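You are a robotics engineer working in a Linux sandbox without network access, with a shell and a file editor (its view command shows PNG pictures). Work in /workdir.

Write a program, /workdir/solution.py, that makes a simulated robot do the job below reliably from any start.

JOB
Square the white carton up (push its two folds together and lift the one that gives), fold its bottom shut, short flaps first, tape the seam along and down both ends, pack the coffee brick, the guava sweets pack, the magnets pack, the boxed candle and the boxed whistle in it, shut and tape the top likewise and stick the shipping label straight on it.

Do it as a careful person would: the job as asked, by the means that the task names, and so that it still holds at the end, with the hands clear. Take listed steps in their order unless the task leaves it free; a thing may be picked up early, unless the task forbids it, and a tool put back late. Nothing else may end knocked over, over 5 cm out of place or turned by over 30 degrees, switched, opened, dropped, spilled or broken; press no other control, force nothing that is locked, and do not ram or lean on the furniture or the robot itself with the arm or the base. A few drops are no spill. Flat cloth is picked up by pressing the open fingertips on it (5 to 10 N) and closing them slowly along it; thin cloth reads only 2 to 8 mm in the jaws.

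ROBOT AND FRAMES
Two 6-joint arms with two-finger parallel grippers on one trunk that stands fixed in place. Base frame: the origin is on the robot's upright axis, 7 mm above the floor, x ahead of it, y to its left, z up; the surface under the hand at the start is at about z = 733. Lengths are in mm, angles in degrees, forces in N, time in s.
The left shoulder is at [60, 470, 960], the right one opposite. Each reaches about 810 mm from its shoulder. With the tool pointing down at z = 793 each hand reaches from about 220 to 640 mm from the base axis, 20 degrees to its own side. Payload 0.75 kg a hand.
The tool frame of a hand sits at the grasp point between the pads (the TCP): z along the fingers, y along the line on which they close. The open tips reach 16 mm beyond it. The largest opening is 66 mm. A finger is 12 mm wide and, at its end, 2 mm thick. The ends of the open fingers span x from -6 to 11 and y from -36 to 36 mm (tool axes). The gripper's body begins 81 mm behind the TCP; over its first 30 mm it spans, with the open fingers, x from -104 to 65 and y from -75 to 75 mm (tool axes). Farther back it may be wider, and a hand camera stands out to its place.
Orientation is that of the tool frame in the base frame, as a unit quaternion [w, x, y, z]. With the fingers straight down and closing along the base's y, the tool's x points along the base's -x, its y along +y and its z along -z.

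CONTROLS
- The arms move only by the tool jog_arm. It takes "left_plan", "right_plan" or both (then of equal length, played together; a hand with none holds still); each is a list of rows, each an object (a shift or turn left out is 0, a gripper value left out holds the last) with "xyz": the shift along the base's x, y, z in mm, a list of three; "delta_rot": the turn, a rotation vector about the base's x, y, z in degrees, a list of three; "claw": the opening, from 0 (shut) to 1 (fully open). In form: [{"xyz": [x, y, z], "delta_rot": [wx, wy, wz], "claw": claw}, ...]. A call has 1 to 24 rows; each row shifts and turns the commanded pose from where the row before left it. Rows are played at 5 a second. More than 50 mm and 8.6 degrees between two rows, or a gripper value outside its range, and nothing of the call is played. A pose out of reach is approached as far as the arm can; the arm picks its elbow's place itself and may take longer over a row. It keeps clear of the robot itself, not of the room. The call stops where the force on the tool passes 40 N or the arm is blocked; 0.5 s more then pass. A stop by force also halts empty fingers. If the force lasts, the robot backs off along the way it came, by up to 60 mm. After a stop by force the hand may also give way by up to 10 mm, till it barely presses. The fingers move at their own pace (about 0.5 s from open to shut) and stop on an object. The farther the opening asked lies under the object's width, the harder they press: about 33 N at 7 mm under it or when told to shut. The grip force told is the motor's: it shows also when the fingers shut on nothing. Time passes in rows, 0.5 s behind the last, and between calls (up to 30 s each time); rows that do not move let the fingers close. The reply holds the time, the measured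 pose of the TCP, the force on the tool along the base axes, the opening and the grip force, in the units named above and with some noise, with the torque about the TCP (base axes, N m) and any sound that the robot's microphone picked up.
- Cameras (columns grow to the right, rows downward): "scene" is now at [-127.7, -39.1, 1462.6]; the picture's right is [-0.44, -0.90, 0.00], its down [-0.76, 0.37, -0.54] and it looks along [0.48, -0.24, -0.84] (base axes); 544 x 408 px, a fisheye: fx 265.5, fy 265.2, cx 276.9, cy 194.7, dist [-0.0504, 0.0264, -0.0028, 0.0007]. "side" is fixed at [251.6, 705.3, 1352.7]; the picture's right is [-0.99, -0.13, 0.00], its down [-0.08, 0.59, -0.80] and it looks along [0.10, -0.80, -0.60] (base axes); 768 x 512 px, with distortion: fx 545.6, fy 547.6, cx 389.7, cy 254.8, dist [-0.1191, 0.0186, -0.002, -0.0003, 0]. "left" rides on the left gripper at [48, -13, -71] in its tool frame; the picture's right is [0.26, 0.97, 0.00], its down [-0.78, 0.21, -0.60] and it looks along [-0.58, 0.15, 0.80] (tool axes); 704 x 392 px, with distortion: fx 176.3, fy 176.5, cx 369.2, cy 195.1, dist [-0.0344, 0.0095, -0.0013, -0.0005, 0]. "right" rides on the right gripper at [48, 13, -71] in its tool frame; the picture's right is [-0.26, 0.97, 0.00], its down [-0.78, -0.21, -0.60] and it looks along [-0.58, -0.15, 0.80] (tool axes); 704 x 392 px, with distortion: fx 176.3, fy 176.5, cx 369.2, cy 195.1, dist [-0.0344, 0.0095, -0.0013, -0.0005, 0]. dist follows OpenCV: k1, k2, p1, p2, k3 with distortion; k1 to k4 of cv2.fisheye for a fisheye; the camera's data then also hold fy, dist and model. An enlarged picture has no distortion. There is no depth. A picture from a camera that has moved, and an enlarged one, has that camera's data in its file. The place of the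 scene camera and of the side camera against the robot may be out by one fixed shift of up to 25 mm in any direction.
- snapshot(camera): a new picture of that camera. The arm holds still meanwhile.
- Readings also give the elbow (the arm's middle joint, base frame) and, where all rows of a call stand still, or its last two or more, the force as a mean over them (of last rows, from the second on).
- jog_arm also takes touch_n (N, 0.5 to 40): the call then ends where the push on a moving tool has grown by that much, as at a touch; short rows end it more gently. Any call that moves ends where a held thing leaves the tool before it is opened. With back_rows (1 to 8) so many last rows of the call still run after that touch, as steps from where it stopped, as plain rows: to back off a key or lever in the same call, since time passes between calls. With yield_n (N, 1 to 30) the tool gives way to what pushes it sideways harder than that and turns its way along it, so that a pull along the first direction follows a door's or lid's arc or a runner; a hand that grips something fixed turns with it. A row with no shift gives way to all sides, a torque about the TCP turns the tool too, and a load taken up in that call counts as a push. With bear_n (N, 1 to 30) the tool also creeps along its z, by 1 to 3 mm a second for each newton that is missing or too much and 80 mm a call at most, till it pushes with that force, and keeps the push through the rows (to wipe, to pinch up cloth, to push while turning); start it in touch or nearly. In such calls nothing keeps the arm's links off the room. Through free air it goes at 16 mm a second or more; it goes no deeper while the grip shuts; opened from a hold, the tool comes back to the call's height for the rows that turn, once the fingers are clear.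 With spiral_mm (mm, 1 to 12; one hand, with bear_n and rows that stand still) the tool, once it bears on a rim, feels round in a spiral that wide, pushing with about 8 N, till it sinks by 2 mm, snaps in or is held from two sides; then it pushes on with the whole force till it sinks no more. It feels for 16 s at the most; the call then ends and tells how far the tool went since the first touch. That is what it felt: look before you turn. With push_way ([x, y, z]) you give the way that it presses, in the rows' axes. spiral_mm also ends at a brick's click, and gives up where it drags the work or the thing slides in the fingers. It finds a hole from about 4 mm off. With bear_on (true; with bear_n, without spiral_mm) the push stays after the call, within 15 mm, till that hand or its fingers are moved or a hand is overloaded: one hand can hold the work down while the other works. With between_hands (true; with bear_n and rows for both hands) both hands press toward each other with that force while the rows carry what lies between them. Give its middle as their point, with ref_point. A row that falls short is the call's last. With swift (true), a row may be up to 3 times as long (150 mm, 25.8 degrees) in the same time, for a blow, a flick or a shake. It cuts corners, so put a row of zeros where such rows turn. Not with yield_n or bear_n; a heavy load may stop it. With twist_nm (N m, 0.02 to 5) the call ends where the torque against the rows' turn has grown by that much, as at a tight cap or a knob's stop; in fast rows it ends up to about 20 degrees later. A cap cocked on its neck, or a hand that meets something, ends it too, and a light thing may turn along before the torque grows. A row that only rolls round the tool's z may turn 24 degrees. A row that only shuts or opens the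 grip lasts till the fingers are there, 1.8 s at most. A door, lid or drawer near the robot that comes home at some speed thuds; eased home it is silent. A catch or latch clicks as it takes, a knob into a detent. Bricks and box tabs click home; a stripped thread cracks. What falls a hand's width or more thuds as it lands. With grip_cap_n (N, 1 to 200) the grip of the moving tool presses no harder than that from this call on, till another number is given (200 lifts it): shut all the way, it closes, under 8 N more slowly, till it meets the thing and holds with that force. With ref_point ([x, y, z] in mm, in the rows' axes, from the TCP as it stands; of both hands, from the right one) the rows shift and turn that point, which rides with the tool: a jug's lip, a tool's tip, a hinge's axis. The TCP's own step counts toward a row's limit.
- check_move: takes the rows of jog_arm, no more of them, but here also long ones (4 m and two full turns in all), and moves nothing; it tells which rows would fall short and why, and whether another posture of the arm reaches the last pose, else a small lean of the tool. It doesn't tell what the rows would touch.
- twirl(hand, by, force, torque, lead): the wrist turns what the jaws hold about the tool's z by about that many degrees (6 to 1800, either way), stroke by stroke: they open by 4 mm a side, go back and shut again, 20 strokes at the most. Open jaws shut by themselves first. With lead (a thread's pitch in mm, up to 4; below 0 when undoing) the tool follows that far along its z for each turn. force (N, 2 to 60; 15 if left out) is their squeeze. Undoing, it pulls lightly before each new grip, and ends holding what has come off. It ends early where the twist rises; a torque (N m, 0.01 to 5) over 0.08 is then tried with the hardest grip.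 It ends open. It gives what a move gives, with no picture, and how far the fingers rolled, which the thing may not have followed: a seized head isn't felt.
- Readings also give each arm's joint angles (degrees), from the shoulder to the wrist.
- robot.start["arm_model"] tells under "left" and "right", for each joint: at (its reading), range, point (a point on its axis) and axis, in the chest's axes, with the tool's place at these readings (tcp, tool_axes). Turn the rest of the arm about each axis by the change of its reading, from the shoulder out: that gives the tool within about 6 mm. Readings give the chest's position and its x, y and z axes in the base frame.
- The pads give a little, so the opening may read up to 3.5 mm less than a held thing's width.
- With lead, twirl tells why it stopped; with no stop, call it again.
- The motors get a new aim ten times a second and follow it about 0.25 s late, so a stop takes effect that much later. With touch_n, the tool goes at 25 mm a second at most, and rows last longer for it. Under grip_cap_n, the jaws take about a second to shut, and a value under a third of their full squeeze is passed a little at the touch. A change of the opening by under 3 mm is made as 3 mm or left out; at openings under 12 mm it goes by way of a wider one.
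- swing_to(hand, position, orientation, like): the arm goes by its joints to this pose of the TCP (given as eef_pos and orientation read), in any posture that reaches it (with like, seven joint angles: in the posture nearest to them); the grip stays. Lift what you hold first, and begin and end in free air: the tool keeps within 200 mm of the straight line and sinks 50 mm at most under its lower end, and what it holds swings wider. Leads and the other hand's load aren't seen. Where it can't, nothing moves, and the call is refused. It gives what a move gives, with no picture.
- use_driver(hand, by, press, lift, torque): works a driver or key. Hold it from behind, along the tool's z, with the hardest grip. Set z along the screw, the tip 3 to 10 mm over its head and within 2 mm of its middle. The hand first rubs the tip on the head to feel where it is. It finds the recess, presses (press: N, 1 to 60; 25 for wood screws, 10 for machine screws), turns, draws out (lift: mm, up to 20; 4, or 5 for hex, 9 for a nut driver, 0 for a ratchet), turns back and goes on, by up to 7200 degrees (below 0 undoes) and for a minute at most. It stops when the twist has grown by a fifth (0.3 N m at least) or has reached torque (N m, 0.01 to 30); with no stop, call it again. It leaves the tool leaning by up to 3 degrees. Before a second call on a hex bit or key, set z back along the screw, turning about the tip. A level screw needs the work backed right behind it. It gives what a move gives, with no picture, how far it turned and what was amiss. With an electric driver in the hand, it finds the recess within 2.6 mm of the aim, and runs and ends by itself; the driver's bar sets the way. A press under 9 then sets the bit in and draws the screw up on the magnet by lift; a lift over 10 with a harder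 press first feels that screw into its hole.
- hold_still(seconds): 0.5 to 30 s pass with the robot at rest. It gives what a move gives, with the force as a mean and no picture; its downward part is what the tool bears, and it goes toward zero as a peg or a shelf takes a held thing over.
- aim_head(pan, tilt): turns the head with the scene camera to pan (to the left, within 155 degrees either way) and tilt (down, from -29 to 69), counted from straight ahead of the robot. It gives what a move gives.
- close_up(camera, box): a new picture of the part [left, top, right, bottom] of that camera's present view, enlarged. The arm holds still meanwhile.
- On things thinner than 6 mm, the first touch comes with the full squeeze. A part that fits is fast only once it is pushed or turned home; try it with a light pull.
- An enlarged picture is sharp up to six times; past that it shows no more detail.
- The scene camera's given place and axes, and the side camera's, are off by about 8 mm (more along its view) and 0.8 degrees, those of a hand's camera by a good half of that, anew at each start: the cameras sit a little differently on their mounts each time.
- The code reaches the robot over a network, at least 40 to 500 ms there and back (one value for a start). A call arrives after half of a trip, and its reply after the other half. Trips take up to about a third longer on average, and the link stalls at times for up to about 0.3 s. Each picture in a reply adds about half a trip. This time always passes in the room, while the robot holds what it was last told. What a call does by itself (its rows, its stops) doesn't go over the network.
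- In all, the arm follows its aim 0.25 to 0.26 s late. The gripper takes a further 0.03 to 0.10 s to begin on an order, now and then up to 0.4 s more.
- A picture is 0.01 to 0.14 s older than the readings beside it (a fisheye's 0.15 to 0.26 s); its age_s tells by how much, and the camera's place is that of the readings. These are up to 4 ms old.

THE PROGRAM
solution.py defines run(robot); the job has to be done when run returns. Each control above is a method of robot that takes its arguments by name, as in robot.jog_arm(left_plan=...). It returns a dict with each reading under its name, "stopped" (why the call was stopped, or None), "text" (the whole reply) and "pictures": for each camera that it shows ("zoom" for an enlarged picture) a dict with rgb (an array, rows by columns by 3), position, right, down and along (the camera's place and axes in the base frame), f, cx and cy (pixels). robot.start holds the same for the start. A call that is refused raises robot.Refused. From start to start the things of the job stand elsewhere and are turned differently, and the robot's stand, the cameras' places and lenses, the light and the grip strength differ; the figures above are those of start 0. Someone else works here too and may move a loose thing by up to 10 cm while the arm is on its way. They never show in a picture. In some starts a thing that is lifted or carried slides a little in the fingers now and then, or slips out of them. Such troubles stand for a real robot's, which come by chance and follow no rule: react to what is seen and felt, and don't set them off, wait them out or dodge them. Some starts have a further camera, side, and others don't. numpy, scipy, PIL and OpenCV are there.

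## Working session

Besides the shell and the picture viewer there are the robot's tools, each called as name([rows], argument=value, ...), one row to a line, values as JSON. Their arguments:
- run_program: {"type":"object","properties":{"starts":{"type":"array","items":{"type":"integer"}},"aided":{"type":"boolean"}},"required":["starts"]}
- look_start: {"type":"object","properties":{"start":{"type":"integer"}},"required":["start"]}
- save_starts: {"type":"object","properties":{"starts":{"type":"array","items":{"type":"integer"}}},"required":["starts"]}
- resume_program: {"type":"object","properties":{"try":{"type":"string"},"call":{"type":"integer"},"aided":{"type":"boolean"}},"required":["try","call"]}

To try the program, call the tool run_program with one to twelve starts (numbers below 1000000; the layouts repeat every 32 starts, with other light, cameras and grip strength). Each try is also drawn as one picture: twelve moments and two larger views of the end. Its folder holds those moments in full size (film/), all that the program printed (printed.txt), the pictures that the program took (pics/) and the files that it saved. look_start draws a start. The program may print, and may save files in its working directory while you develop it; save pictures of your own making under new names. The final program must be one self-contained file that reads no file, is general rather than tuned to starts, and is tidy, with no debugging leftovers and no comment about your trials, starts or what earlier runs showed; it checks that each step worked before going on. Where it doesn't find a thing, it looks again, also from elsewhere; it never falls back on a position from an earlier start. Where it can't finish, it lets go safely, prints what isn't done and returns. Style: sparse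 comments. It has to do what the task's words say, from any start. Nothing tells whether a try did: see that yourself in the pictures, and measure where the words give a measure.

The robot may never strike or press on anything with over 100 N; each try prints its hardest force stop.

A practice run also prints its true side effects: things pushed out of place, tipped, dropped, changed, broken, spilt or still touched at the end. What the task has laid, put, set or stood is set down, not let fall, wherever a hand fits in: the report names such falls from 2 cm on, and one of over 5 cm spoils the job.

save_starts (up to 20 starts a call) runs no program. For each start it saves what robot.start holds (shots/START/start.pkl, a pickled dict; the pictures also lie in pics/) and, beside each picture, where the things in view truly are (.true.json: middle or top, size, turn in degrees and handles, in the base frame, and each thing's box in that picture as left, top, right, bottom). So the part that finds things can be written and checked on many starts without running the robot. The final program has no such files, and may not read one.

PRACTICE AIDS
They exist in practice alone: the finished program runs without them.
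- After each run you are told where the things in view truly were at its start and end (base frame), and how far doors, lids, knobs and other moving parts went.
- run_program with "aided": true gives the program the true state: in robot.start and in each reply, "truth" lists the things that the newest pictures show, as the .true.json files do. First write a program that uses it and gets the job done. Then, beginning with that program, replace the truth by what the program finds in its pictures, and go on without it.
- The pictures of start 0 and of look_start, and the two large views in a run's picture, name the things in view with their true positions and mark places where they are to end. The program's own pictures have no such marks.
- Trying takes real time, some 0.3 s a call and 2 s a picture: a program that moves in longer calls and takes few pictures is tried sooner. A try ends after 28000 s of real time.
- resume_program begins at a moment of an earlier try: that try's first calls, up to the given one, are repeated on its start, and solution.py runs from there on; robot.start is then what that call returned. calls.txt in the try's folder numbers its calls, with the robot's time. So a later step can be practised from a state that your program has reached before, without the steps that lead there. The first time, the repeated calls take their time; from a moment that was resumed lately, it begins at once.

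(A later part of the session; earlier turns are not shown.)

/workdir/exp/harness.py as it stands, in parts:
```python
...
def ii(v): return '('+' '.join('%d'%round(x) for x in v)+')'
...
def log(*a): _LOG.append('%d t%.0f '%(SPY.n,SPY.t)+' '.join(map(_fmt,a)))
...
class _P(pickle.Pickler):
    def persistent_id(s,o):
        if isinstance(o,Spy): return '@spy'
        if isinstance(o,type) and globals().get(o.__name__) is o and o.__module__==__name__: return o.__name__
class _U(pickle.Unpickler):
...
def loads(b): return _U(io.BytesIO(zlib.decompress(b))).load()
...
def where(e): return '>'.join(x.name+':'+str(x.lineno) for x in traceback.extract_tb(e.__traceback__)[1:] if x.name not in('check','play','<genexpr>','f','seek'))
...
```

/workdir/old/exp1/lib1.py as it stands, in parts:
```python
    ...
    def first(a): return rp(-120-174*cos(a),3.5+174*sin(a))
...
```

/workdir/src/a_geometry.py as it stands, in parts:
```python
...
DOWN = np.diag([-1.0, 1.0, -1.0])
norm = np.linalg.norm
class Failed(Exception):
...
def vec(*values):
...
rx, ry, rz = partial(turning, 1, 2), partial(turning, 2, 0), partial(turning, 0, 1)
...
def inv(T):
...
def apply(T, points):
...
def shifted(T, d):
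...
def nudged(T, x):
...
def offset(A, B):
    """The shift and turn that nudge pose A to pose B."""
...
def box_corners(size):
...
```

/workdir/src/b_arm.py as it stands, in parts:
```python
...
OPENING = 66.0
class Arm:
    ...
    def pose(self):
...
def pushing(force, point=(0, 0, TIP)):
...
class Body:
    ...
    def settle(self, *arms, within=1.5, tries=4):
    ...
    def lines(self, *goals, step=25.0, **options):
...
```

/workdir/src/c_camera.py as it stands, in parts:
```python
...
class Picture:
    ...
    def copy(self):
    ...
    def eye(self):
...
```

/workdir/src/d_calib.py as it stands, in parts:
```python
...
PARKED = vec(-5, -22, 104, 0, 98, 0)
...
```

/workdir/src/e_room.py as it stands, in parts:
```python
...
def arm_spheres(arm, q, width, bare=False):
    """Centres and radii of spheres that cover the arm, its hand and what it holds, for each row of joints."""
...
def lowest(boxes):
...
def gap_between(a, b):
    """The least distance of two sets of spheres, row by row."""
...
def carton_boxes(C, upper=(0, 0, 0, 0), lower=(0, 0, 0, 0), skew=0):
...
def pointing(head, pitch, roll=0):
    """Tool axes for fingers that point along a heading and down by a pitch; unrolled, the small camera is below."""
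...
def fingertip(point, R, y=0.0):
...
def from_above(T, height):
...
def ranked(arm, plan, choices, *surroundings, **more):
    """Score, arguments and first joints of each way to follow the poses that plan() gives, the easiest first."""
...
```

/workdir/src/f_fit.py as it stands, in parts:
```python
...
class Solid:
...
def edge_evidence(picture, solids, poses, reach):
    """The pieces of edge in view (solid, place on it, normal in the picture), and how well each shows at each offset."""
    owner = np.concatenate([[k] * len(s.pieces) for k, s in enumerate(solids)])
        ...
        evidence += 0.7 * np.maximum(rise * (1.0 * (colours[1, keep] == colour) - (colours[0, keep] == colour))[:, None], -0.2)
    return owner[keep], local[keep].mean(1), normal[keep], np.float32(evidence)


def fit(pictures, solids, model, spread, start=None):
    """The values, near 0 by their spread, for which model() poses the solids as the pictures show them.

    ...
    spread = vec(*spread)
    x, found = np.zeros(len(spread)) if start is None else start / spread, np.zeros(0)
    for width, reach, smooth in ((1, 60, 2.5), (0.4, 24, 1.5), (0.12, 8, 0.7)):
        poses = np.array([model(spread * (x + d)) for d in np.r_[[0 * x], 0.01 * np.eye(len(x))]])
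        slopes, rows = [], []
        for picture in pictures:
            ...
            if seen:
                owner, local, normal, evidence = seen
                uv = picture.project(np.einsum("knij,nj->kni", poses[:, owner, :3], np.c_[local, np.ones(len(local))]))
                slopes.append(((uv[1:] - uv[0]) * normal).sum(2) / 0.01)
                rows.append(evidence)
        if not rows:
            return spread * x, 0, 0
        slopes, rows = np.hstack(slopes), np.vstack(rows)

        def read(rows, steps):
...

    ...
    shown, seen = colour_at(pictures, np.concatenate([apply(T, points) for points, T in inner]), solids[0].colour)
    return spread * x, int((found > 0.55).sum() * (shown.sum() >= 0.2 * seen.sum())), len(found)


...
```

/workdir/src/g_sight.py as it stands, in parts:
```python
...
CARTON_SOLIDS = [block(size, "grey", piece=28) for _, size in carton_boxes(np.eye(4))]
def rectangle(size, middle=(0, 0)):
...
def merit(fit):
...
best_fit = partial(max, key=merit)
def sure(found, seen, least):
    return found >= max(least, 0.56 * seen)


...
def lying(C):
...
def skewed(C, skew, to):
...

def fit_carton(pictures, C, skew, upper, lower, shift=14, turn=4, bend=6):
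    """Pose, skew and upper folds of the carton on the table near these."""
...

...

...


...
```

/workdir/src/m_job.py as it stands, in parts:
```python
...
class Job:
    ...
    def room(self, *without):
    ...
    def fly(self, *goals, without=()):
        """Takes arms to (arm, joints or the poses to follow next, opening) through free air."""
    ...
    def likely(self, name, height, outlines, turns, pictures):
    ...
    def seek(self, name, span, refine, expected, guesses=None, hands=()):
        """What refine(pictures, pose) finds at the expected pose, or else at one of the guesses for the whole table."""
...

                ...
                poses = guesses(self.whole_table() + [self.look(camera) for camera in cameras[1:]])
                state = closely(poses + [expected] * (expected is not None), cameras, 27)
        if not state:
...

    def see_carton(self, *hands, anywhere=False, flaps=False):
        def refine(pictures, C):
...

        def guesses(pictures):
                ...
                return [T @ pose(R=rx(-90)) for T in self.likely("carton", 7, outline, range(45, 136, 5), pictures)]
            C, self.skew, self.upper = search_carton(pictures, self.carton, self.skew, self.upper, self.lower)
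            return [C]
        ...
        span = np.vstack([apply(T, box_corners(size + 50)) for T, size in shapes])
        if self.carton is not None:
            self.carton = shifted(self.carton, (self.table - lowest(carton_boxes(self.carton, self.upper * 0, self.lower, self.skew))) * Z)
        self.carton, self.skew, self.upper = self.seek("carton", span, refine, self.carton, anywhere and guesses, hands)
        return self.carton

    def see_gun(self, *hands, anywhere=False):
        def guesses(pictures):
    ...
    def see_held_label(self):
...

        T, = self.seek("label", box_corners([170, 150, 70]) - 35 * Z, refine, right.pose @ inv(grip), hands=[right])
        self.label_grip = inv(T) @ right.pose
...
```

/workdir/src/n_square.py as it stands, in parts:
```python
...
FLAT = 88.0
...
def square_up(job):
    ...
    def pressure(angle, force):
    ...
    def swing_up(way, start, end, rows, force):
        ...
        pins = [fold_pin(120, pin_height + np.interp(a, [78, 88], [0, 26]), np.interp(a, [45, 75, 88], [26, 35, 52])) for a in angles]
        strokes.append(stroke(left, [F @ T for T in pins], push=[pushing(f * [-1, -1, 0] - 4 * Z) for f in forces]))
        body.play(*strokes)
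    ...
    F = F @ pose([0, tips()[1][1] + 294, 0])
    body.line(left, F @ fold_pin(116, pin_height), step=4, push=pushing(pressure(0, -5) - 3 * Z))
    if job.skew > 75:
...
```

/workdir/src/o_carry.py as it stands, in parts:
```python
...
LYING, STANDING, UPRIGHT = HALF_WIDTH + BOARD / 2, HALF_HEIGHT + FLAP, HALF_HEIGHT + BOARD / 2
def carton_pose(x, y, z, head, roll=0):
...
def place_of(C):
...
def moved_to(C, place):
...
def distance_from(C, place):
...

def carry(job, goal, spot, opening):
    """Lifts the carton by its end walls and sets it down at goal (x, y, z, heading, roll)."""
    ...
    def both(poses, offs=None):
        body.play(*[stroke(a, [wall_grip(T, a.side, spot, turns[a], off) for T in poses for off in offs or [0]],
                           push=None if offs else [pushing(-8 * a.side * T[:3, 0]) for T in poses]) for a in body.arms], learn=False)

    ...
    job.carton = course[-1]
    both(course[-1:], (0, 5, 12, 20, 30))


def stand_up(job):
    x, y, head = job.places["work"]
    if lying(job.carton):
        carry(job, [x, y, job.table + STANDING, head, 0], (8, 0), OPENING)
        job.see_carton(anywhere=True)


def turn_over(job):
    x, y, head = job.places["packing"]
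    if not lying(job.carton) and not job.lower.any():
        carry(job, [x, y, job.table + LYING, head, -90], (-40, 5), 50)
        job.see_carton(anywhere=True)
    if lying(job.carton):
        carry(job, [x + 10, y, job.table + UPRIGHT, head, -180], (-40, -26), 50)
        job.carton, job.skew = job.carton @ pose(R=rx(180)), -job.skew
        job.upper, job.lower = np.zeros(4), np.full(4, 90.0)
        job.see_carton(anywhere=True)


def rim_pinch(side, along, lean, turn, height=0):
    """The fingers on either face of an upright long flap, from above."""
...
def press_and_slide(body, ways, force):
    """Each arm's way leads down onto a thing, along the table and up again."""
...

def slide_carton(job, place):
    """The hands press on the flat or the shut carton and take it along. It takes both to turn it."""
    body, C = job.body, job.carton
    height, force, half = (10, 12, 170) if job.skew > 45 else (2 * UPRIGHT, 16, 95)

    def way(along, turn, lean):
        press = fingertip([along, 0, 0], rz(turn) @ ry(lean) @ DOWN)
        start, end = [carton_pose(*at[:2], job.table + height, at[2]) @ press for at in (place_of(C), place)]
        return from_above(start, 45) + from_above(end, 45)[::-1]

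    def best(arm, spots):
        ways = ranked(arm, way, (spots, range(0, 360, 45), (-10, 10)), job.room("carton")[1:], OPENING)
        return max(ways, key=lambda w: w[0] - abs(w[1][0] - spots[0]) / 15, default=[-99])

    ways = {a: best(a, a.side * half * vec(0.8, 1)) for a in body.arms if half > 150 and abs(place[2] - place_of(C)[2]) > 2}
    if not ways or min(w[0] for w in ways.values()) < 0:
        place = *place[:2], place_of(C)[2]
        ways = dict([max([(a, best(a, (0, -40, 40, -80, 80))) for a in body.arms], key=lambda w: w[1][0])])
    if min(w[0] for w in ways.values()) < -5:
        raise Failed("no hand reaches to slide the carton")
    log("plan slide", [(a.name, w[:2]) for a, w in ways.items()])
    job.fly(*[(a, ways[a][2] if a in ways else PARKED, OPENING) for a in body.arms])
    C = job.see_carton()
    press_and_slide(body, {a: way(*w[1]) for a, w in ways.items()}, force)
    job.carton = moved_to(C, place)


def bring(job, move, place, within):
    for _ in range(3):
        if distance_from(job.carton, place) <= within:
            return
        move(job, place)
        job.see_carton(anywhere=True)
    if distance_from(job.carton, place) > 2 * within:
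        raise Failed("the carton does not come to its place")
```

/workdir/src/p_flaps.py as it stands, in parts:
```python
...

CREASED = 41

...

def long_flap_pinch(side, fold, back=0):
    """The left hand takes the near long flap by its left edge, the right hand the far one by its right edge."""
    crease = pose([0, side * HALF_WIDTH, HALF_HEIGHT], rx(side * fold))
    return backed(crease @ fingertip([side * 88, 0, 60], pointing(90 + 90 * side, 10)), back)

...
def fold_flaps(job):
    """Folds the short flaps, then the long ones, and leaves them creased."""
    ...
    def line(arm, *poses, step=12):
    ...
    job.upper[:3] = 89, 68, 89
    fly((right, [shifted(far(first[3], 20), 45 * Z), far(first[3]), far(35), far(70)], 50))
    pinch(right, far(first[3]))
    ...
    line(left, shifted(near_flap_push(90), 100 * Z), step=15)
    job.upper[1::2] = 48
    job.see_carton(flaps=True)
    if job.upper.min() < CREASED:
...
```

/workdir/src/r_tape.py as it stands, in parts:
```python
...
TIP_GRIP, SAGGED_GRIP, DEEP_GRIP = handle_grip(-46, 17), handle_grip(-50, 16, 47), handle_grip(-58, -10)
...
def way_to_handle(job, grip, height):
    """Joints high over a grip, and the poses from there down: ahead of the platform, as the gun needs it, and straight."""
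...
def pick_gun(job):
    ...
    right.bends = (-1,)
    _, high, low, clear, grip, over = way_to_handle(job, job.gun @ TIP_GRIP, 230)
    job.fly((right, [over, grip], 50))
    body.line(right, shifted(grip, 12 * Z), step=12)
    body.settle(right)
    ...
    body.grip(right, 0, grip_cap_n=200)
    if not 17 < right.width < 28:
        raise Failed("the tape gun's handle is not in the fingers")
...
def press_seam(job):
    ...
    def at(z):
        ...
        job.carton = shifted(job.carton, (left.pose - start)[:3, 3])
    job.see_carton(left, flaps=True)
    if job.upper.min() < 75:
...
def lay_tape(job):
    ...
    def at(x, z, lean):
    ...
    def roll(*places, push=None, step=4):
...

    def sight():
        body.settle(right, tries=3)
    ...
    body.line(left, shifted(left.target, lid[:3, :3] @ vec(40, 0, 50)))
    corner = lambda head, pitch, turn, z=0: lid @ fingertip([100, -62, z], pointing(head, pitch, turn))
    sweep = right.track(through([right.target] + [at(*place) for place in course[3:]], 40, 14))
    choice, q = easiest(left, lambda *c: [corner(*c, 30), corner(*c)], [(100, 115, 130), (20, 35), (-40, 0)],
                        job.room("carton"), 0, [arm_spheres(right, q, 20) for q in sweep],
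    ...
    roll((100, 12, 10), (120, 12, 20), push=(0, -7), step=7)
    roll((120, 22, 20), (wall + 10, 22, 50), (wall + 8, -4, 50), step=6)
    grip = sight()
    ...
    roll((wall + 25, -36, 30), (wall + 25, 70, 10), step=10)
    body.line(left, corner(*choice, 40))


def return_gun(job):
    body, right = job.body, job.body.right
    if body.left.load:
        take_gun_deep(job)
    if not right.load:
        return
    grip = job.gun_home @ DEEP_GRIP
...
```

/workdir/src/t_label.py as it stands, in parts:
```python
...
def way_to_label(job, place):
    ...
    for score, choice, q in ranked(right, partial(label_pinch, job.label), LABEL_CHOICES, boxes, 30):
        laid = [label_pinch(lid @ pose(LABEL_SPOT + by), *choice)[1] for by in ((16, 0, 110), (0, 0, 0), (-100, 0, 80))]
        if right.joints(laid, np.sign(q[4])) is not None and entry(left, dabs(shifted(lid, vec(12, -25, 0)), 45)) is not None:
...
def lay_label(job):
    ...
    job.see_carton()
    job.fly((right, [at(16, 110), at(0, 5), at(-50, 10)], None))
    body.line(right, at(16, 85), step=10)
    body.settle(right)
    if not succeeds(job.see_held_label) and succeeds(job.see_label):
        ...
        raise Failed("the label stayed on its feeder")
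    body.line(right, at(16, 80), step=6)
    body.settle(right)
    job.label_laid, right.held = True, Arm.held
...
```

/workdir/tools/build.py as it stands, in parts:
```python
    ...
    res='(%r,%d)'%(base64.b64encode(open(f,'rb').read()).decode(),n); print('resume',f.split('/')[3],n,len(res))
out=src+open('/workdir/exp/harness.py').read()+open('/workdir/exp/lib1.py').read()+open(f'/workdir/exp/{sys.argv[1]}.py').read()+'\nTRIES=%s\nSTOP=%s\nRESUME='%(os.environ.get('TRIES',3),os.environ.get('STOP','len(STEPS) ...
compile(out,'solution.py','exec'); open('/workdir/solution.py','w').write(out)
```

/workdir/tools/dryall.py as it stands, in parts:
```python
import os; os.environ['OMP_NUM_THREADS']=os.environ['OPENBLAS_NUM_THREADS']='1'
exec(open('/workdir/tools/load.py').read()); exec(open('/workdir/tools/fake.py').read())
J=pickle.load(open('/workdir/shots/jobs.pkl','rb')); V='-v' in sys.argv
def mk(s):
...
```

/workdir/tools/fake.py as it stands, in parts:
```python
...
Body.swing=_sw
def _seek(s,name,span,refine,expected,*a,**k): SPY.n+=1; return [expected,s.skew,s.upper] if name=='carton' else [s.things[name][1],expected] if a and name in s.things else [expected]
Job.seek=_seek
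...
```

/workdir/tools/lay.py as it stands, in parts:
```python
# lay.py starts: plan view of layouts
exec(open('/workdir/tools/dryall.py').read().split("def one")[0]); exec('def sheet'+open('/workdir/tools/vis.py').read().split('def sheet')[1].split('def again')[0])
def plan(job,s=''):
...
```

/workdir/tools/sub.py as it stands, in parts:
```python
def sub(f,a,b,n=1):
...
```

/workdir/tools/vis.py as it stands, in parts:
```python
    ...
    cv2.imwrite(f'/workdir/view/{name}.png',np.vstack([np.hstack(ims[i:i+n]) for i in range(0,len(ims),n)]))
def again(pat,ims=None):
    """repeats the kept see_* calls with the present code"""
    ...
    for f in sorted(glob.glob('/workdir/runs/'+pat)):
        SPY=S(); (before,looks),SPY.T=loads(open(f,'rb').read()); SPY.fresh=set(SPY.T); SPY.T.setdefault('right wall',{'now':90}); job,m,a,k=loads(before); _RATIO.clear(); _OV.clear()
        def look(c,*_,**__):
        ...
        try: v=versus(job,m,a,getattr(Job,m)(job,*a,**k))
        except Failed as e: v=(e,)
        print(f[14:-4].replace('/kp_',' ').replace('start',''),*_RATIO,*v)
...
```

```bash
cd /workdir && grep -h "see_held_label\|see_stuck" runs/09[12]*/log.txt | cut -d' ' -f3-12 | cut -c1-60; grep -n "flaps=True" src/*.py | cut -c1-100; cat > /tmp/e.py <<'E'
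exec(open('/workdir/tools/sub.py').read())
# duplicates count once
sub('src/f_fit.py','''    """The pieces of edge in view (solid, place on it, normal in the picture), and how well each shows at each offset."""''',
'''    """The pieces of edge in view (solid, place on it, normal in the picture), how well each shows at each offset, and its weight.

    Pieces that fall together in the picture share their weight."""''')
sub('src/f_fit.py','''    return owner[keep], local[keep].mean(1), normal[keep], np.float32(evidence)
''','''    normal, middle, length = normal[keep], uv[keep].mean(1), norm(uv[keep, 1] - uv[keep, 0], axis=1)
    apart = middle[:, None] - middle
    together = (np.abs((apart * normal).sum(2)) < 5) & (norm(apart, axis=2) < length / 2 + 1) & (np.abs(normal @ normal.T) > 0.95)
    return owner[keep], local[keep].mean(1), normal, np.float32(evidence), 1 / together.sum(0)
''')
sub('src/f_fit.py','slopes, rows = [], []','slopes, rows, weights = [], [], []')
sub('src/f_fit.py','owner, local, normal, evidence = seen','owner, local, normal, evidence, weight = seen')
sub('src/f_fit.py','                rows.append(evidence)\n','                rows.append(evidence)\n                weights += list(weight)\n')
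sub('src/f_fit.py','int((found > 0.55).sum() * (shown.sum() >= 0.2 * seen.sum())), len(found)','(found > 0.55) @ weights * (shown.sum() >= 0.2 * seen.sum()), sum(weights)')
sub('src/f_fit.py','x, found = np.zeros(len(spread)) if start is None else start / spread, np.zeros(0)','x = np.zeros(len(spread))')
sub('src/f_fit.py','model, spread, start=None):','model, spread):')
# carton states
cut('src/g_sight.py','def fit_carton',None,'''def seated(height, C, skew, upper, lower):
    """The state of a carton that rests at this height. The end that is up counts as its upper one."""
    if C[2, 2] < -0.5:
        C, skew, upper, lower = C @ pose(R=rx(180)), -skew, lower[[0, 3, 2, 1]], upper[[0, 3, 2, 1]]
    return shifted(C, (height - lowest(carton_boxes(C, 0 * upper, lower, skew))) * Z), skew, upper, lower


def fit_carton(pictures, C, skew, upper, lower, shift=14, turn=4, bend=6):
    """Pose, skew and folds of the carton on the table near these."""
    def state(x):
        return nudged(skewed(C, skew, skew + x[3]), vec(*x[:2], 0, 0, 0, x[2])), skew + x[3], upper + x[4:]

    def model(x):
        T, skew, upper = state(x)
        return [T for T, _ in carton_boxes(T, upper, lower, skew)]

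    loose = np.where((upper > 15) & (np.abs(upper - 90) > 3), bend, 1.0) if skew < 80 else [0.1] * 4
    x, found, seen = fit(pictures, CARTON_SOLIDS, model, [shift, shift, turn, 0.1 if skew > 85 else bend if lying(C) else 1.5, *loose])
    return *state(x), lower, found, seen


def fit_flaps(pictures, C, skew, upper, lower):
    """As fit_carton, for flaps that may stand at any angle."""
    best = fit_carton(pictures, *fit_carton(pictures, C, skew, upper, lower)[:4])
    for k, proof in ((1, 6), (3, 3), (0, 3), (2, 3)) if best[1] < 45 else ():
        if k % 2 or best[2][1::2].max() < 25:
            other = best_fit(fit_carton(pictures, *best[:2], np.where(np.arange(4) == k, fold, best[2]), lower, bend=12)
                             for fold in (0, 45, 90 if k % 2 else 95))
            best = other if merit(other) > merit(best) + proof else best
    return best


def search_carton(pictures, C, skew, upper, lower):
    """As fit_flaps, for a carton that has been pushed about, has toppled or has sunk together."""
    table = lowest(carton_boxes(C, 0 * upper, lower, skew))
    states = [seated(table, C @ pose(R=rx(roll)), skew, upper, lower) for roll in (0, 90, -90) if abs(skew) < 15 or not roll]
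    if lying(C) and upper[1] < 30:
        states += [(skewed(C, skew, to), to, upper * (to < 45), lower) for to in (FLAT, 60, 30, 4) if abs(to - skew) > 5]
    for reach, step, turns in (50, 50, [0]), (180, 60, (-40, -20, 0, 20, 40)):
        moves = itertools.product(*[range(-reach, reach + 1, step)] * 2, [0], [0], [0], turns)
        fits = sorted((fit_carton(pictures, nudged(T, move), *shape, 25, 10, 10) for move in moves for T, *shape in states), key=merit)
        best = fit_flaps(pictures, *best_fit(fit_carton(pictures, *rough[:4]) for rough in fits[-6:])[:4])
        if best[4] > 0.66 * best[5]:
            break
    return best
''')
cut('src/m_job.py','    def see_carton','    def see_gun','''    def see_carton(self, *hands, anywhere=False, by=fit_carton):
        def refine(pictures, C):
            return by(pictures, C, *shape)

        def guesses(pictures):
            if self.carton is None:
                outline = {"white": rectangle((414, 270))}
                return [T @ pose(R=rx(-90)) for T in self.likely("carton", 7, outline, range(45, 136, 5), pictures)]
            C, *shape[:], _, _ = search_carton(pictures, expected, self.skew, self.upper, self.lower)
            return [C]

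        shape = [self.skew, self.upper, self.lower]
        boxes = carton_boxes(np.eye(4), self.upper, self.lower, self.skew)
        if anywhere or by is not fit_carton:
            boxes += carton_boxes(np.eye(4), skew=50 * anywhere)
        span = np.vstack([apply(T, box_corners(size + 50)) for T, size in boxes])
        expected = None if self.carton is None else seated(self.table, self.carton, *shape)[0]
        self.carton, self.skew, self.upper, self.lower = self.seek("carton", span, refine, expected, anywhere and guesses, hands)
        return self.carton

''')
for f in 'm_job p_flaps r_tape u_main'.split(): sub(f'src/{f}.py','flaps=True','by=fit_flaps',0)
# carry
sub('src/o_carry.py','def carry(job, goal, spot, opening):','def carry(job, goal, spot, opening, squeeze):')
sub('src/o_carry.py','pushing(-8 * a.side','pushing(-squeeze * a.side')
sub('src/o_carry.py','''    both(course[-1:], (0, 5, 12, 20, 30))
''','''    both(course[-1:], (0, 5, 12, 20, 30))
    if lying(job.see_carton(anywhere=True, by=search_carton)) == lying(C):
        raise Failed("the carton did not turn with the hands")
''')
cut('src/o_carry.py','def stand_up','def rim_pinch','''def stand_up(job):
    x, y, head = job.places["work"]
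    if lying(job.carton):
        carry(job, [x, y, job.table + STANDING, head, 0], (8, 0), OPENING, 8)


def turn_over(job):
    x, y, head = job.places["packing"]
    if not lying(job.carton) and not job.lower.any():
        bring(job, slide_carton, job.places["work"], 50)
        carry(job, [x, y, job.table + LYING, head, -90], (-40, 5), 50, 11)
    if lying(job.carton):
        bring(job, slide_carton, job.places["packing"], 35)
        carry(job, [x + 10, y, job.table + UPRIGHT, head, -180], (-40, -26), 50, 11)


''')
cut('src/o_carry.py','def slide_carton','def bring','''def slide_carton(job, place):
    """The hands press on the flat or the shut carton and take it along. It takes both to turn it."""
    body, C = job.body, job.carton
    flat, boxes = job.skew > 45, job.room("carton")[1:]
    top = job.table + 10 if flat else C[2, 3] + (LYING if lying(C) else UPRIGHT)
    force, half, turns, rise = (12, 170, range(0, 360, 45), 45) if flat else (10 + 6 * job.lower.any(), 100, (0, 180), 85)

    def way(along, turn, lean):
        press = fingertip([along, 0, 0], rz(turn) @ ry(lean) @ DOWN)
        start, end = [carton_pose(*at[:2], top, at[2]) @ press for at in (place_of(C), place)]
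        return from_above(start, rise) + from_above(end, rise)[::-1]

    def ways_for(arm, spots):
        return [(score - abs(choice[0] - spots[0]) / 15, arm, choice, q)
                for score, choice, q in ranked(arm, way, (spots, turns, (-10, 10)), boxes, OPENING)]

    def worth(ways):
        spheres = [arm_spheres(arm, q, OPENING) for _, arm, _, q in ways]
        return min([way[0] for way in ways] + [gap_between(*pair)[0] - 15 for pair in itertools.combinations(spheres, 2)], default=-99)

    ways = max(itertools.product(*[ways_for(a, a.side * half * vec(0.8, 1)) for a in body.arms]), key=worth, default=[])
    if abs(place[2] - place_of(C)[2]) < 2 or worth(ways) < -2:
        place = *place[:2], place_of(C)[2]
        ways = max(([way] for a in body.arms for way in ways_for(a, (0, -40, 40, -80, 80))), key=worth, default=[])
    if worth(ways) < -9:
        raise Failed("no hand reaches to slide the carton")
    log("plan slide", [(w[1].name, round(w[0]), w[2]) for w in ways])
    entries = {arm: q for _, arm, _, q in ways}
    job.fly(*[(a, entries.get(a, PARKED), OPENING) for a in body.arms])
    C = job.see_carton()
    body.lines(*[(arm, way(*choice)[0]) for _, arm, choice, _ in ways])
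    body.settle(*entries, within=2.5)
    press_and_slide(body, {arm: way(*choice) for _, arm, choice, _ in ways}, force)
    job.carton = moved_to(C, place)


''')
# flaps
sub('src/p_flaps.py','def long_flap_pinch(side, fold, back=0):','def long_flap_pinch(side, fold, back=0, beyond=0):')
sub('src/p_flaps.py','[side * 88, 0, 60]','[side * 88, 0, 60 + beyond]')
sub('src/p_flaps.py','shifted(far(first[3], 20), 45 * Z)','far(first[3], 20, 45)')
sub('src/p_flaps.py','''    job.upper[1::2] = 48
    job.see_carton(by''','''    job.upper[1::2] = 48
    job.see_carton(left, right, by''')
sub('src/p_flaps.py','CREASED = 41','CREASED = 39')
sub('src/n_square.py','pushing(f * [-1, -1, 0] - 4 * Z)','pushing(f * [-1, -1, 0] - (10 if end < 20 else 4) * Z)')
sub('src/n_square.py','pressure(0, -5) - 3 * Z','pressure(0, -7) - 5 * Z')
# tape
cut('src/r_tape.py','    roll((120, 22, 20)','    body.line(left, corner(*choice, 40))','''    lid = lid @ pose(-5 * Y)  # on this wall the gun twists toward the robot
    roll((120, 22, 20), (wall + 10, 22, 50), (wall + 4, 4, 50), step=6)
    heard, x = "", wall
    while heard.count("rip") < 2 and "snap" not in heard and x > wall - 14:  # no harder than it takes, or the gun twists off the seam
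        rips = heard.count("rip")
        heard += roll((x, -12 * rips, 50), (x, -16 - 26 * rips, 50), push=(-4, 0), step=3)
        x -= 3 if heard.count("rip") == rips else 2
    for lean, force in (50, 3), (38, 4), (28, 5), (28, 9), (18, 9):
        if "snap" not in heard:
            heard += roll((x, -42, lean), push=(-force, 0))
    roll((wall + 25, -42, 30), (wall + 25, 70, 10), step=10)
''')
sub('src/r_tape.py','''    corner = lambda head, pitch, turn, z=0: lid @ fingertip([100, -62, z], pointing(head, pitch, turn))
''','')
sub('src/r_tape.py','''    def sight():''','''    def corner(head, pitch, turn, z=0):
        return job.lid @ fingertip([100, -62, z], pointing(head, pitch, turn))

    def sight():''')
sub('src/r_tape.py','[(100, 115, 130), (20, 35), (-40, 0)]','[(100, 115, 130, 145), (20, 35), (-40, 0)]')
cut('src/r_tape.py','    _, high, low, clear, grip, over = way_to_handle(job, job.gun','    body.line(right, shifted(grip, 12','''    job.fly((right, way_to_handle(job, job.gun @ TIP_GRIP, 230)[0], 50))
    _, high, low, clear, grip, over = way_to_handle(job, job.see_gun(right) @ TIP_GRIP, 230)
    body.line(right, over)
''')
sub('src/r_tape.py','if not 17 < right.width < 28:','if not 17 < right.width < 36:')
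sub('src/u_main.py','''        return_gun(job)
        fold_flaps(job)
''','''        return_gun(job)
        fold_flaps(job)
    if distance_from(job.carton, job.places["work"]) > 45:
        return_gun(job)
        bring(job, slide_carton, job.places["work"], 22)
''')
sub('tools/fake.py',"[expected,s.skew,s.upper] if name=='carton'","list(seated(s.table,s.carton,s.skew,s.upper,s.lower)) if name=='carton'")
sub('exp/harness.py',"if isinstance(o,type) and globals()","if isinstance(o,(type,type(ii))) and globals()")
E
python3 /tmp/e.py; grep -n "start=" src/*.py | head -3
```

```text
see_held_label 51/83 grip (-60 -4 6) {'name': 'shipping labe
see_stuck_label 48/68 (3 42 1) 1.03 (-1 1 1; 0.4)
see_held_label 42/77! FAILED
see_stuck_label 52/68 (0 33 1) -3.13 (-1 -1 1; -0.3)
see_held_label 47/87! FAILED
see_stuck_label 52/68 (1 35 1) -0.03 (-1 -0 1; 0.2)
see_held_label 47/78 grip (-59 -5 8) {'name': 'shipping labe
see_stuck_label 51/68 (-1 33 1) 0.36 (-0 1 1; -0.6)
see_held_label 62/100 grip (-58 3 6) {'name': 'shipping labe
see_stuck_label 50/68 (-1 39 1) 0.41 (-0 -0 1; -0.5)
see_held_label 67/104 grip (-61 4 8) {'name': 'shipping labe
see_stuck_label 51/68 (0 36 1) 0.03 (0 -0 1; -0.5)
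see_held_label 55/85 grip (-57 3 8) {'name': 'shipping label
see_stuck_label 44/68 (0 39 1) -0.39 (-1 1 1; -0.5)
src/m_job.py:197:        yield partial(self.see_carton, flaps=True)
src/p_flaps.py:84:        job.see_carton(flaps=True)
src/p_flaps.py:107:    job.see_carton(flaps=True)
src/r_tape.py:122:    job.see_carton(left, flaps=True)
src/u_main.py:101:        job.see_carton(flaps=True)
```

```bash
cd /workdir && cat > /tmp/e.py <<'E'
exec(open('/workdir/tools/sub.py').read())
sub('src/g_sight.py','''The end that is up counts as its upper one."""
    if C[2, 2] < -0.5:
        C, skew, upper, lower = C @ pose(R=rx(180)), -skew, lower[[0, 3, 2, 1]], upper[[0, 3, 2, 1]]''','''Its upper end is the one that faces up or the robot."""
    if C[2, 2] < C[2, 1]:
        C, skew, upper, lower = C @ pose(R=rx(180)), -skew, lower[[0, 3, 2, 1]], 45 * np.round(upper[[0, 3, 2, 1]] / 45)''')
sub('src/m_job.py','''        shape = [self.skew, self.upper, self.lower]
''','''        if self.carton is not None:
            self.carton, self.skew, self.upper, self.lower = seated(self.table, self.carton, self.skew, self.upper, self.lower)
        shape = [self.skew, self.upper, self.lower]
''')
sub('src/m_job.py','''        expected = None if self.carton is None else seated(self.table, self.carton, *shape)[0]
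''','')
sub('src/m_job.py','self.seek("carton", span, refine, expected,','self.seek("carton", span, refine, self.carton,')
sub('src/m_job.py','search_carton(pictures, expected, self.skew','search_carton(pictures, self.carton, self.skew')
sub('src/o_carry.py','''job.places["packing"], 35)
        carry(job, [x + 10, y, job.table + UPRIGHT, head, -180], (-40, -26), 50, 11)
''','''job.places["packing"], 70)
        carry(job, [x + 10, y, job.table + (STANDING if job.lower.any() else UPRIGHT), head, -180], (-40, -26), 50, 11)
    if not job.lower.any():
        raise Failed("the carton does not stand on its bottom")
''')
sub('src/t_label.py','''    job.fly((right, [at(16, 110), at(0, 5), at(-50, 10)], None))
    body.line(right, at(16, 85), step=10)
''','''    job.fly((right, [at(-160, 100), at(16, 100), at(0, 5), at(-50, 10)], None))
''')
sub('src/t_label.py','    body.line(right, at(16, 80), step=6)\n','    body.line(right, at(16, 100), at(16, 80), step=10)\n')
sub('src/t_label.py','((16, 0, 110), (0, 0, 0), (-100, 0, 80))','((16, 0, 100), (0, 0, 0), (-160, 0, 100))')
sub('src/m_job.py','refine, right.pose @ inv(grip), hands=[right])','refine, right.pose @ inv(grip))')
sub('tools/vis.py',"job,m,a,k=loads(before);","job,m,a,k=loads(before); k.pop('flaps',0) and k.update(by=fit_flaps); k.update(more);")
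sub('tools/vis.py',"def again(pat,ims=None):","def again(pat,ims=None,**more):")
E
python3 /tmp/e.py; python3 tools/build.py full; cat > /tmp/a.py <<'E'
exec(open('/workdir/tools/vis.py').read())
for f in ['092_start67/kp_0240*','091_start44/kp_0771*','091_start44/kp_0789*','091_start52/kp_0561*','091_start37/kp_0429*','092_start68/kp_0416*','092_start64/kp_0171*','092_start70/kp_0374*']: again(f)
for f in ['092_start70/kp_0365*','092_start70/kp_0347*']:
    t=time.time(); again(f,by=search_carton); print(time.time()-t)
E
python3 /tmp/a.py | cut -c1-150; cat > /tmp/b.py <<'E'
exec(open('/workdir/tools/vis.py').read())
again(sys.argv[1])
E
export OMP_NUM_THREADS=1; (python3 /tmp/b.py '092_start6[5789]/kp_*see*' > /tmp/o1 & python3 /tmp/b.py '092_start7[1345]/kp_*see*' > /tmp/o2; wait); cat > tools/ratio.py <<'E'
import sys,re,numpy as np,collections
D=collections.defaultdict(list)
for l in sys.stdin:
    m=re.search(r'(see_\w+) (\d+)/(\d+)',l)
    if m and int(m[3]): D[m[1]].append((int(m[2])/int(m[3]),int(m[2])))
for k,v in D.items(): v=np.array(v); print(k,len(v),'ratio',np.sort(v[:,0])[:7].round(2),np.median(v[:,0]).round(2),'found',np.sort(v[:,1])[:6],np.median(v[:,1]))
E
cat /tmp/o1 /tmp/o2 | python3 tools/ratio.py
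```

```text
092_67 0240_see_carton 79/93 at (310 -105 115) err (1 -1 0 1) skew 3 (90 89 90 90) W88 B[90 90 90 90] T[0 - - -]
091_44 0771_see_carton 44/53 at (318 -111 113) err (1 1 0 0) skew -1 (90 90 90 91) W88 B[90 - 90 -] T[90 - 90 90]
091_44 0789_see_carton 46/54 at (317 -111 113) err (1 0 0 1) skew -1 (90 91 90 90) W88 B[90 - 90 -] T[90 - 90 90]
091_52 0561_see_carton 47/75 at (332 17 97) err (0 0 1 0) skew 2 (90 90 90 90) W88 B[90 90 - -] T[0 0 - 0]
091_37 0429_see_carton 29/67! the carton is not to be seen
092_68 0416_see_carton 58/66 at (340 -111 112) err (2 0 0 1) skew -0 (95 -1 90 3) W88 B[90 - 90 90] T[93 88 0 0]Traceback (most recent call last):
  File "/tmp/a.py", line 2, in <module>
    for f in ['092_start67/kp_0240*','091_start44/kp_0771*','091_start44/kp_0789*','091_start52/kp_0561*','091_start37/kp_0429*','092_start68/kp_0416*','092_start64/kp_0171*','092_start70/kp_0374*']: again(f)
                                                                                                                                                                                                        ~~~~~^^^
  File "<string>", line 21, in again
  File "<string>", line 38, in versus
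  File "<string>", line 16, in nearframe
  File "<string>", line 88, in tframe
  File "scipy/spatial/transform/_rotation.pyx", line 3560, in scipy.spatial.transform._rotation.Rotation.align_vectors
ValueError: Cannot align zero length primary vectors
Traceback (most recent call last):
  File "/tmp/b.py", line 2, in <module>
    again(sys.argv[1])
    ~~~~~^^^^^^^^^^^^^
  File "<string>", line 21, in again
  File "<string>", line 38, in versus
  File "<string>", line 16, in nearframe
  File "<string>", line 88, in tframe
  File "scipy/spatial/transform/_rotation.pyx", line 3560, in scipy.spatial.transform._rotation.Rotation.align_vectors
ValueError: Cannot align zero length primary vectors
Traceback (most recent call last):
  File "/tmp/b.py", line 2, in <module>
    again(sys.argv[1])
    ~~~~~^^^^^^^^^^^^^
  File "<string>", line 21, in again
  File "<string>", line 38, in versus
  File "<string>", line 16, in nearframe
  File "<string>", line 88, in tframe
  File "scipy/spatial/transform/_rotation.pyx", line 3560, in scipy.spatial.transform._rotation.Rotation.align_vectors
ValueError: Cannot align zero length primary vectors
```

```bash
cd /workdir && sed -i 's/        except Failed as e: v=(e,)/        except (Failed,ValueError) as e: v=(str(e)[:30],)/' tools/vis.py; cat > /tmp/a.py <<'E'
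exec(open('/workdir/tools/vis.py').read())
for f in ['092_start70/kp_0374*']: again(f)
for f in ['092_start70/kp_0365*','092_start70/kp_0347*']:
    t=time.time(); again(f,by=search_carton); print(time.time()-t)
E
python3 /tmp/a.py 2>&1 | cut -c1-150; export OMP_NUM_THREADS=1; (python3 /tmp/b.py '092_start6[5789]/kp_*see*' > /tmp/o1 & python3 /tmp/b.py '092_start7[1345]/kp_*see*' > /tmp/o2; wait) 2>&1 | tail -3; cat /tmp/o1 /tmp/o2 | python3 tools/ratio.py; cat /tmp/o1 /tmp/o2 | grep -E "not to be|no more" | cut -c1-110
```

```text
092_70 0374_see_carton 55/89 at (327 11 95) err (39 3 -35 0) skew 0 (4 41 1 3) W88 B[90 - 90 90] T[0 - 1 0]
092_70 0365_see_carton 48/64 Cannot align zero length prima
3.711138963699341
092_70 0347_see_carton 47/57 at (331 16 95) err (0 -1 1 0) skew 1 (90 90 90 90) W88 B[90 90 - 90] T[0 0 - -]
5.670149087905884
<string>:88: UserWarning: Optimal rotation is not uniquely or poorly defined for the given sets of vectors.
see_carton 367 ratio [0.18 0.56 0.58 0.6  0.61 0.62 0.63] 0.83 found [14. 31. 35. 37. 38. 38.] 66.0
see_label 35 ratio [0.   0.   0.97 0.97 0.97 0.98 1.  ] 1.0 found [ 0.  0. 20. 25. 25. 25.] 34.0
see_gun 70 ratio [0.   0.78 0.83 0.83 0.84 0.84 0.84] 0.9 found [ 0. 59. 66. 71. 73. 74.] 111.5
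see_thing 196 ratio [0.29 0.82 0.83 0.86 0.86 0.87 0.87] 0.98 found [15. 17. 20. 24. 29. 29.] 49.0
see_held 59 ratio [0.71 0.76 0.79 0.82 0.83 0.83 0.84] 0.94 found [31. 33. 36. 37. 38. 38.] 54.0
see_held_gun 94 ratio [0.74 0.74 0.76 0.76 0.76 0.77 0.77] 0.87 found [59. 62. 62. 62. 62. 63.] 78.0
see_held_label 6 ratio [0.41 0.44 0.53 0.53 0.53 0.56] 0.53 found [14. 15. 18. 18. 18. 19.] 18.0
see_stuck_label 6 ratio [0.65 0.74 0.74 0.74 0.76 0.76] 0.74 found [22. 25. 25. 25. 26. 26.] 25.0
092_67 0585_see_held_label 18/34! the label is not to be seen
092_67 0586_see_label 0/34! the label is not to be seen
092_68 0609_see_held_label 15/34! the label is not to be seen
092_68 0610_see_label 0/25! the label is not to be seen
092_69 0244_see_carton 14/80! the carton is not to be seen
092_71 0757_see_held_label 18/34! the label is not to be seen
092_73 0654_see_held_label 18/34! the label is not to be seen
092_74 0659_see_held_label 14/34! the label is not to be seen
092_75 0659_see_held_label 19/34! the label is not to be seen
```

```bash
cd /workdir && sed -i 's/0.56 \* seen/0.52 * seen/' src/g_sight.py && sed -i 's/cameras, 27)/cameras, 23)/' src/m_job.py && cat /tmp/o1 /tmp/o2 | awk '/see_carton/{split($3,a,"/"); if(a[1]/a[2]<0.65) print}' | cut -c1-100; cat > /tmp/a.py <<'E'
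exec(open('/workdir/tools/dryall.py').read().split("if __name__")[0])
for s in (0,1,3):
  for up,lo,z in ((vec(90,47,90,47),np.zeros(4),STANDING),(vec(90,47,90,47),np.full(4,90.),UPRIGHT)):
    out=[]
    for d in ((55,-60,22),(30,-20,25),(80,0,0),(-40,0,0),(0,90,0),(0,-90,0),(0,0,-15),(0,0,14)):
        job=mk(s); job.things={}; W=vec(*job.places['work']); p=W+d; job.carton=carton_pose(*p[:2],job.table+z,p[2]); job.skew=0; job.upper=up.copy(); job.lower=lo
        try: bring(job,slide_carton,W,22); out.append(''.join(str(l.count('(')//2) for l in _LOG if 'plan slide' in l))
        except Failed as e: out.append(str(e)[:12]+'%d'%distance_from(job.carton,W))
    print(s,ii(W),z,out)
E
python3 tools/build.py full; python3 /tmp/a.py; python3 tools/dryall.py 0 1 2 3 5 6 12 28 | tr '\n' ';'
```

```text
092_67 0321_see_carton 40/67 at (349 19 97) err (-1 0 0 0) skew 2 (90 90 89 90) W88 B[90 90 - -] T[0
092_68 0254_see_carton 46/75 at (319 15 96) err (-3 1 1 0) skew 2 (90 89 89 90) W88 B[90 90 - -] T[0
092_69 0244_see_carton 14/80! the carton is not to be seen
092_69 0336_see_carton 59/105 at (348 -155 121) err (6 0 -3 0) skew 4 (90 90 90 90) W88 B[90 90 90 9
092_71 0423_see_carton 43/74 at (338 19 98) err (-3 1 0 0) skew 1 (90 89 90 90) W88 B[90 90 - -] T[0
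092_73 0371_see_carton 38/61 at (331 19 96) err (-2 0 1 0) skew 1 (90 90 90 90) W88 B[90 90 - 90] T[
092_73 0482_see_carton 45/71 at (349 17 98) err (5 0 0 1) skew -2 (3 -2 2 6) W88 B[90 - - -] T[0 0 0
092_74 0649_see_carton 41/64 at (348 103 112) err (1 0 0 0) skew -2 (90 90 90 90) W88 B[- 90 90 -] T
092_75 0368_see_carton 48/75 at (338 18 100) err (-1 0 0 1) skew 1 (90 90 90 90) W88 B[90 90 - -] T[
0 (365 -140 108) 137.0 ['the carton d87', 'the carton d99', '1', '1', '1', '1', 'the carton d59', 'the carton d56']
0 (365 -140 108) 52.5 ['13', '13', '1', '1', '1', '1', '3', '3']
1 (345 -170 104) 137.0 ['the carton d87', 'the carton d100', '1', '1', '1', '1', 'the carton d59', 'the carton d55']
1 (345 -170 104) 52.5 ['the carton d87', 'the carton d100', '1', '1', '1', '1', 'the carton d59', 'the carton d55']
3 (315 -140 108) 137.0 ['the carton d87', 'the carton d99', '1', '1', '1', '1', 'the carton d59', 'the carton d56']
3 (315 -140 108) 52.5 ['13', '13', '1', '1', '1', '1', '3', '3']
0: 464c room+3 pack+1;1: 453c room+1 pack+2;2: 489c room+5;3: 424c room+2;5: 423c pack+1;6: 479c room+5;12: 499c room+5 stand-5 pack+1;28: 534c room+5 pack+3 pack 22s;
```

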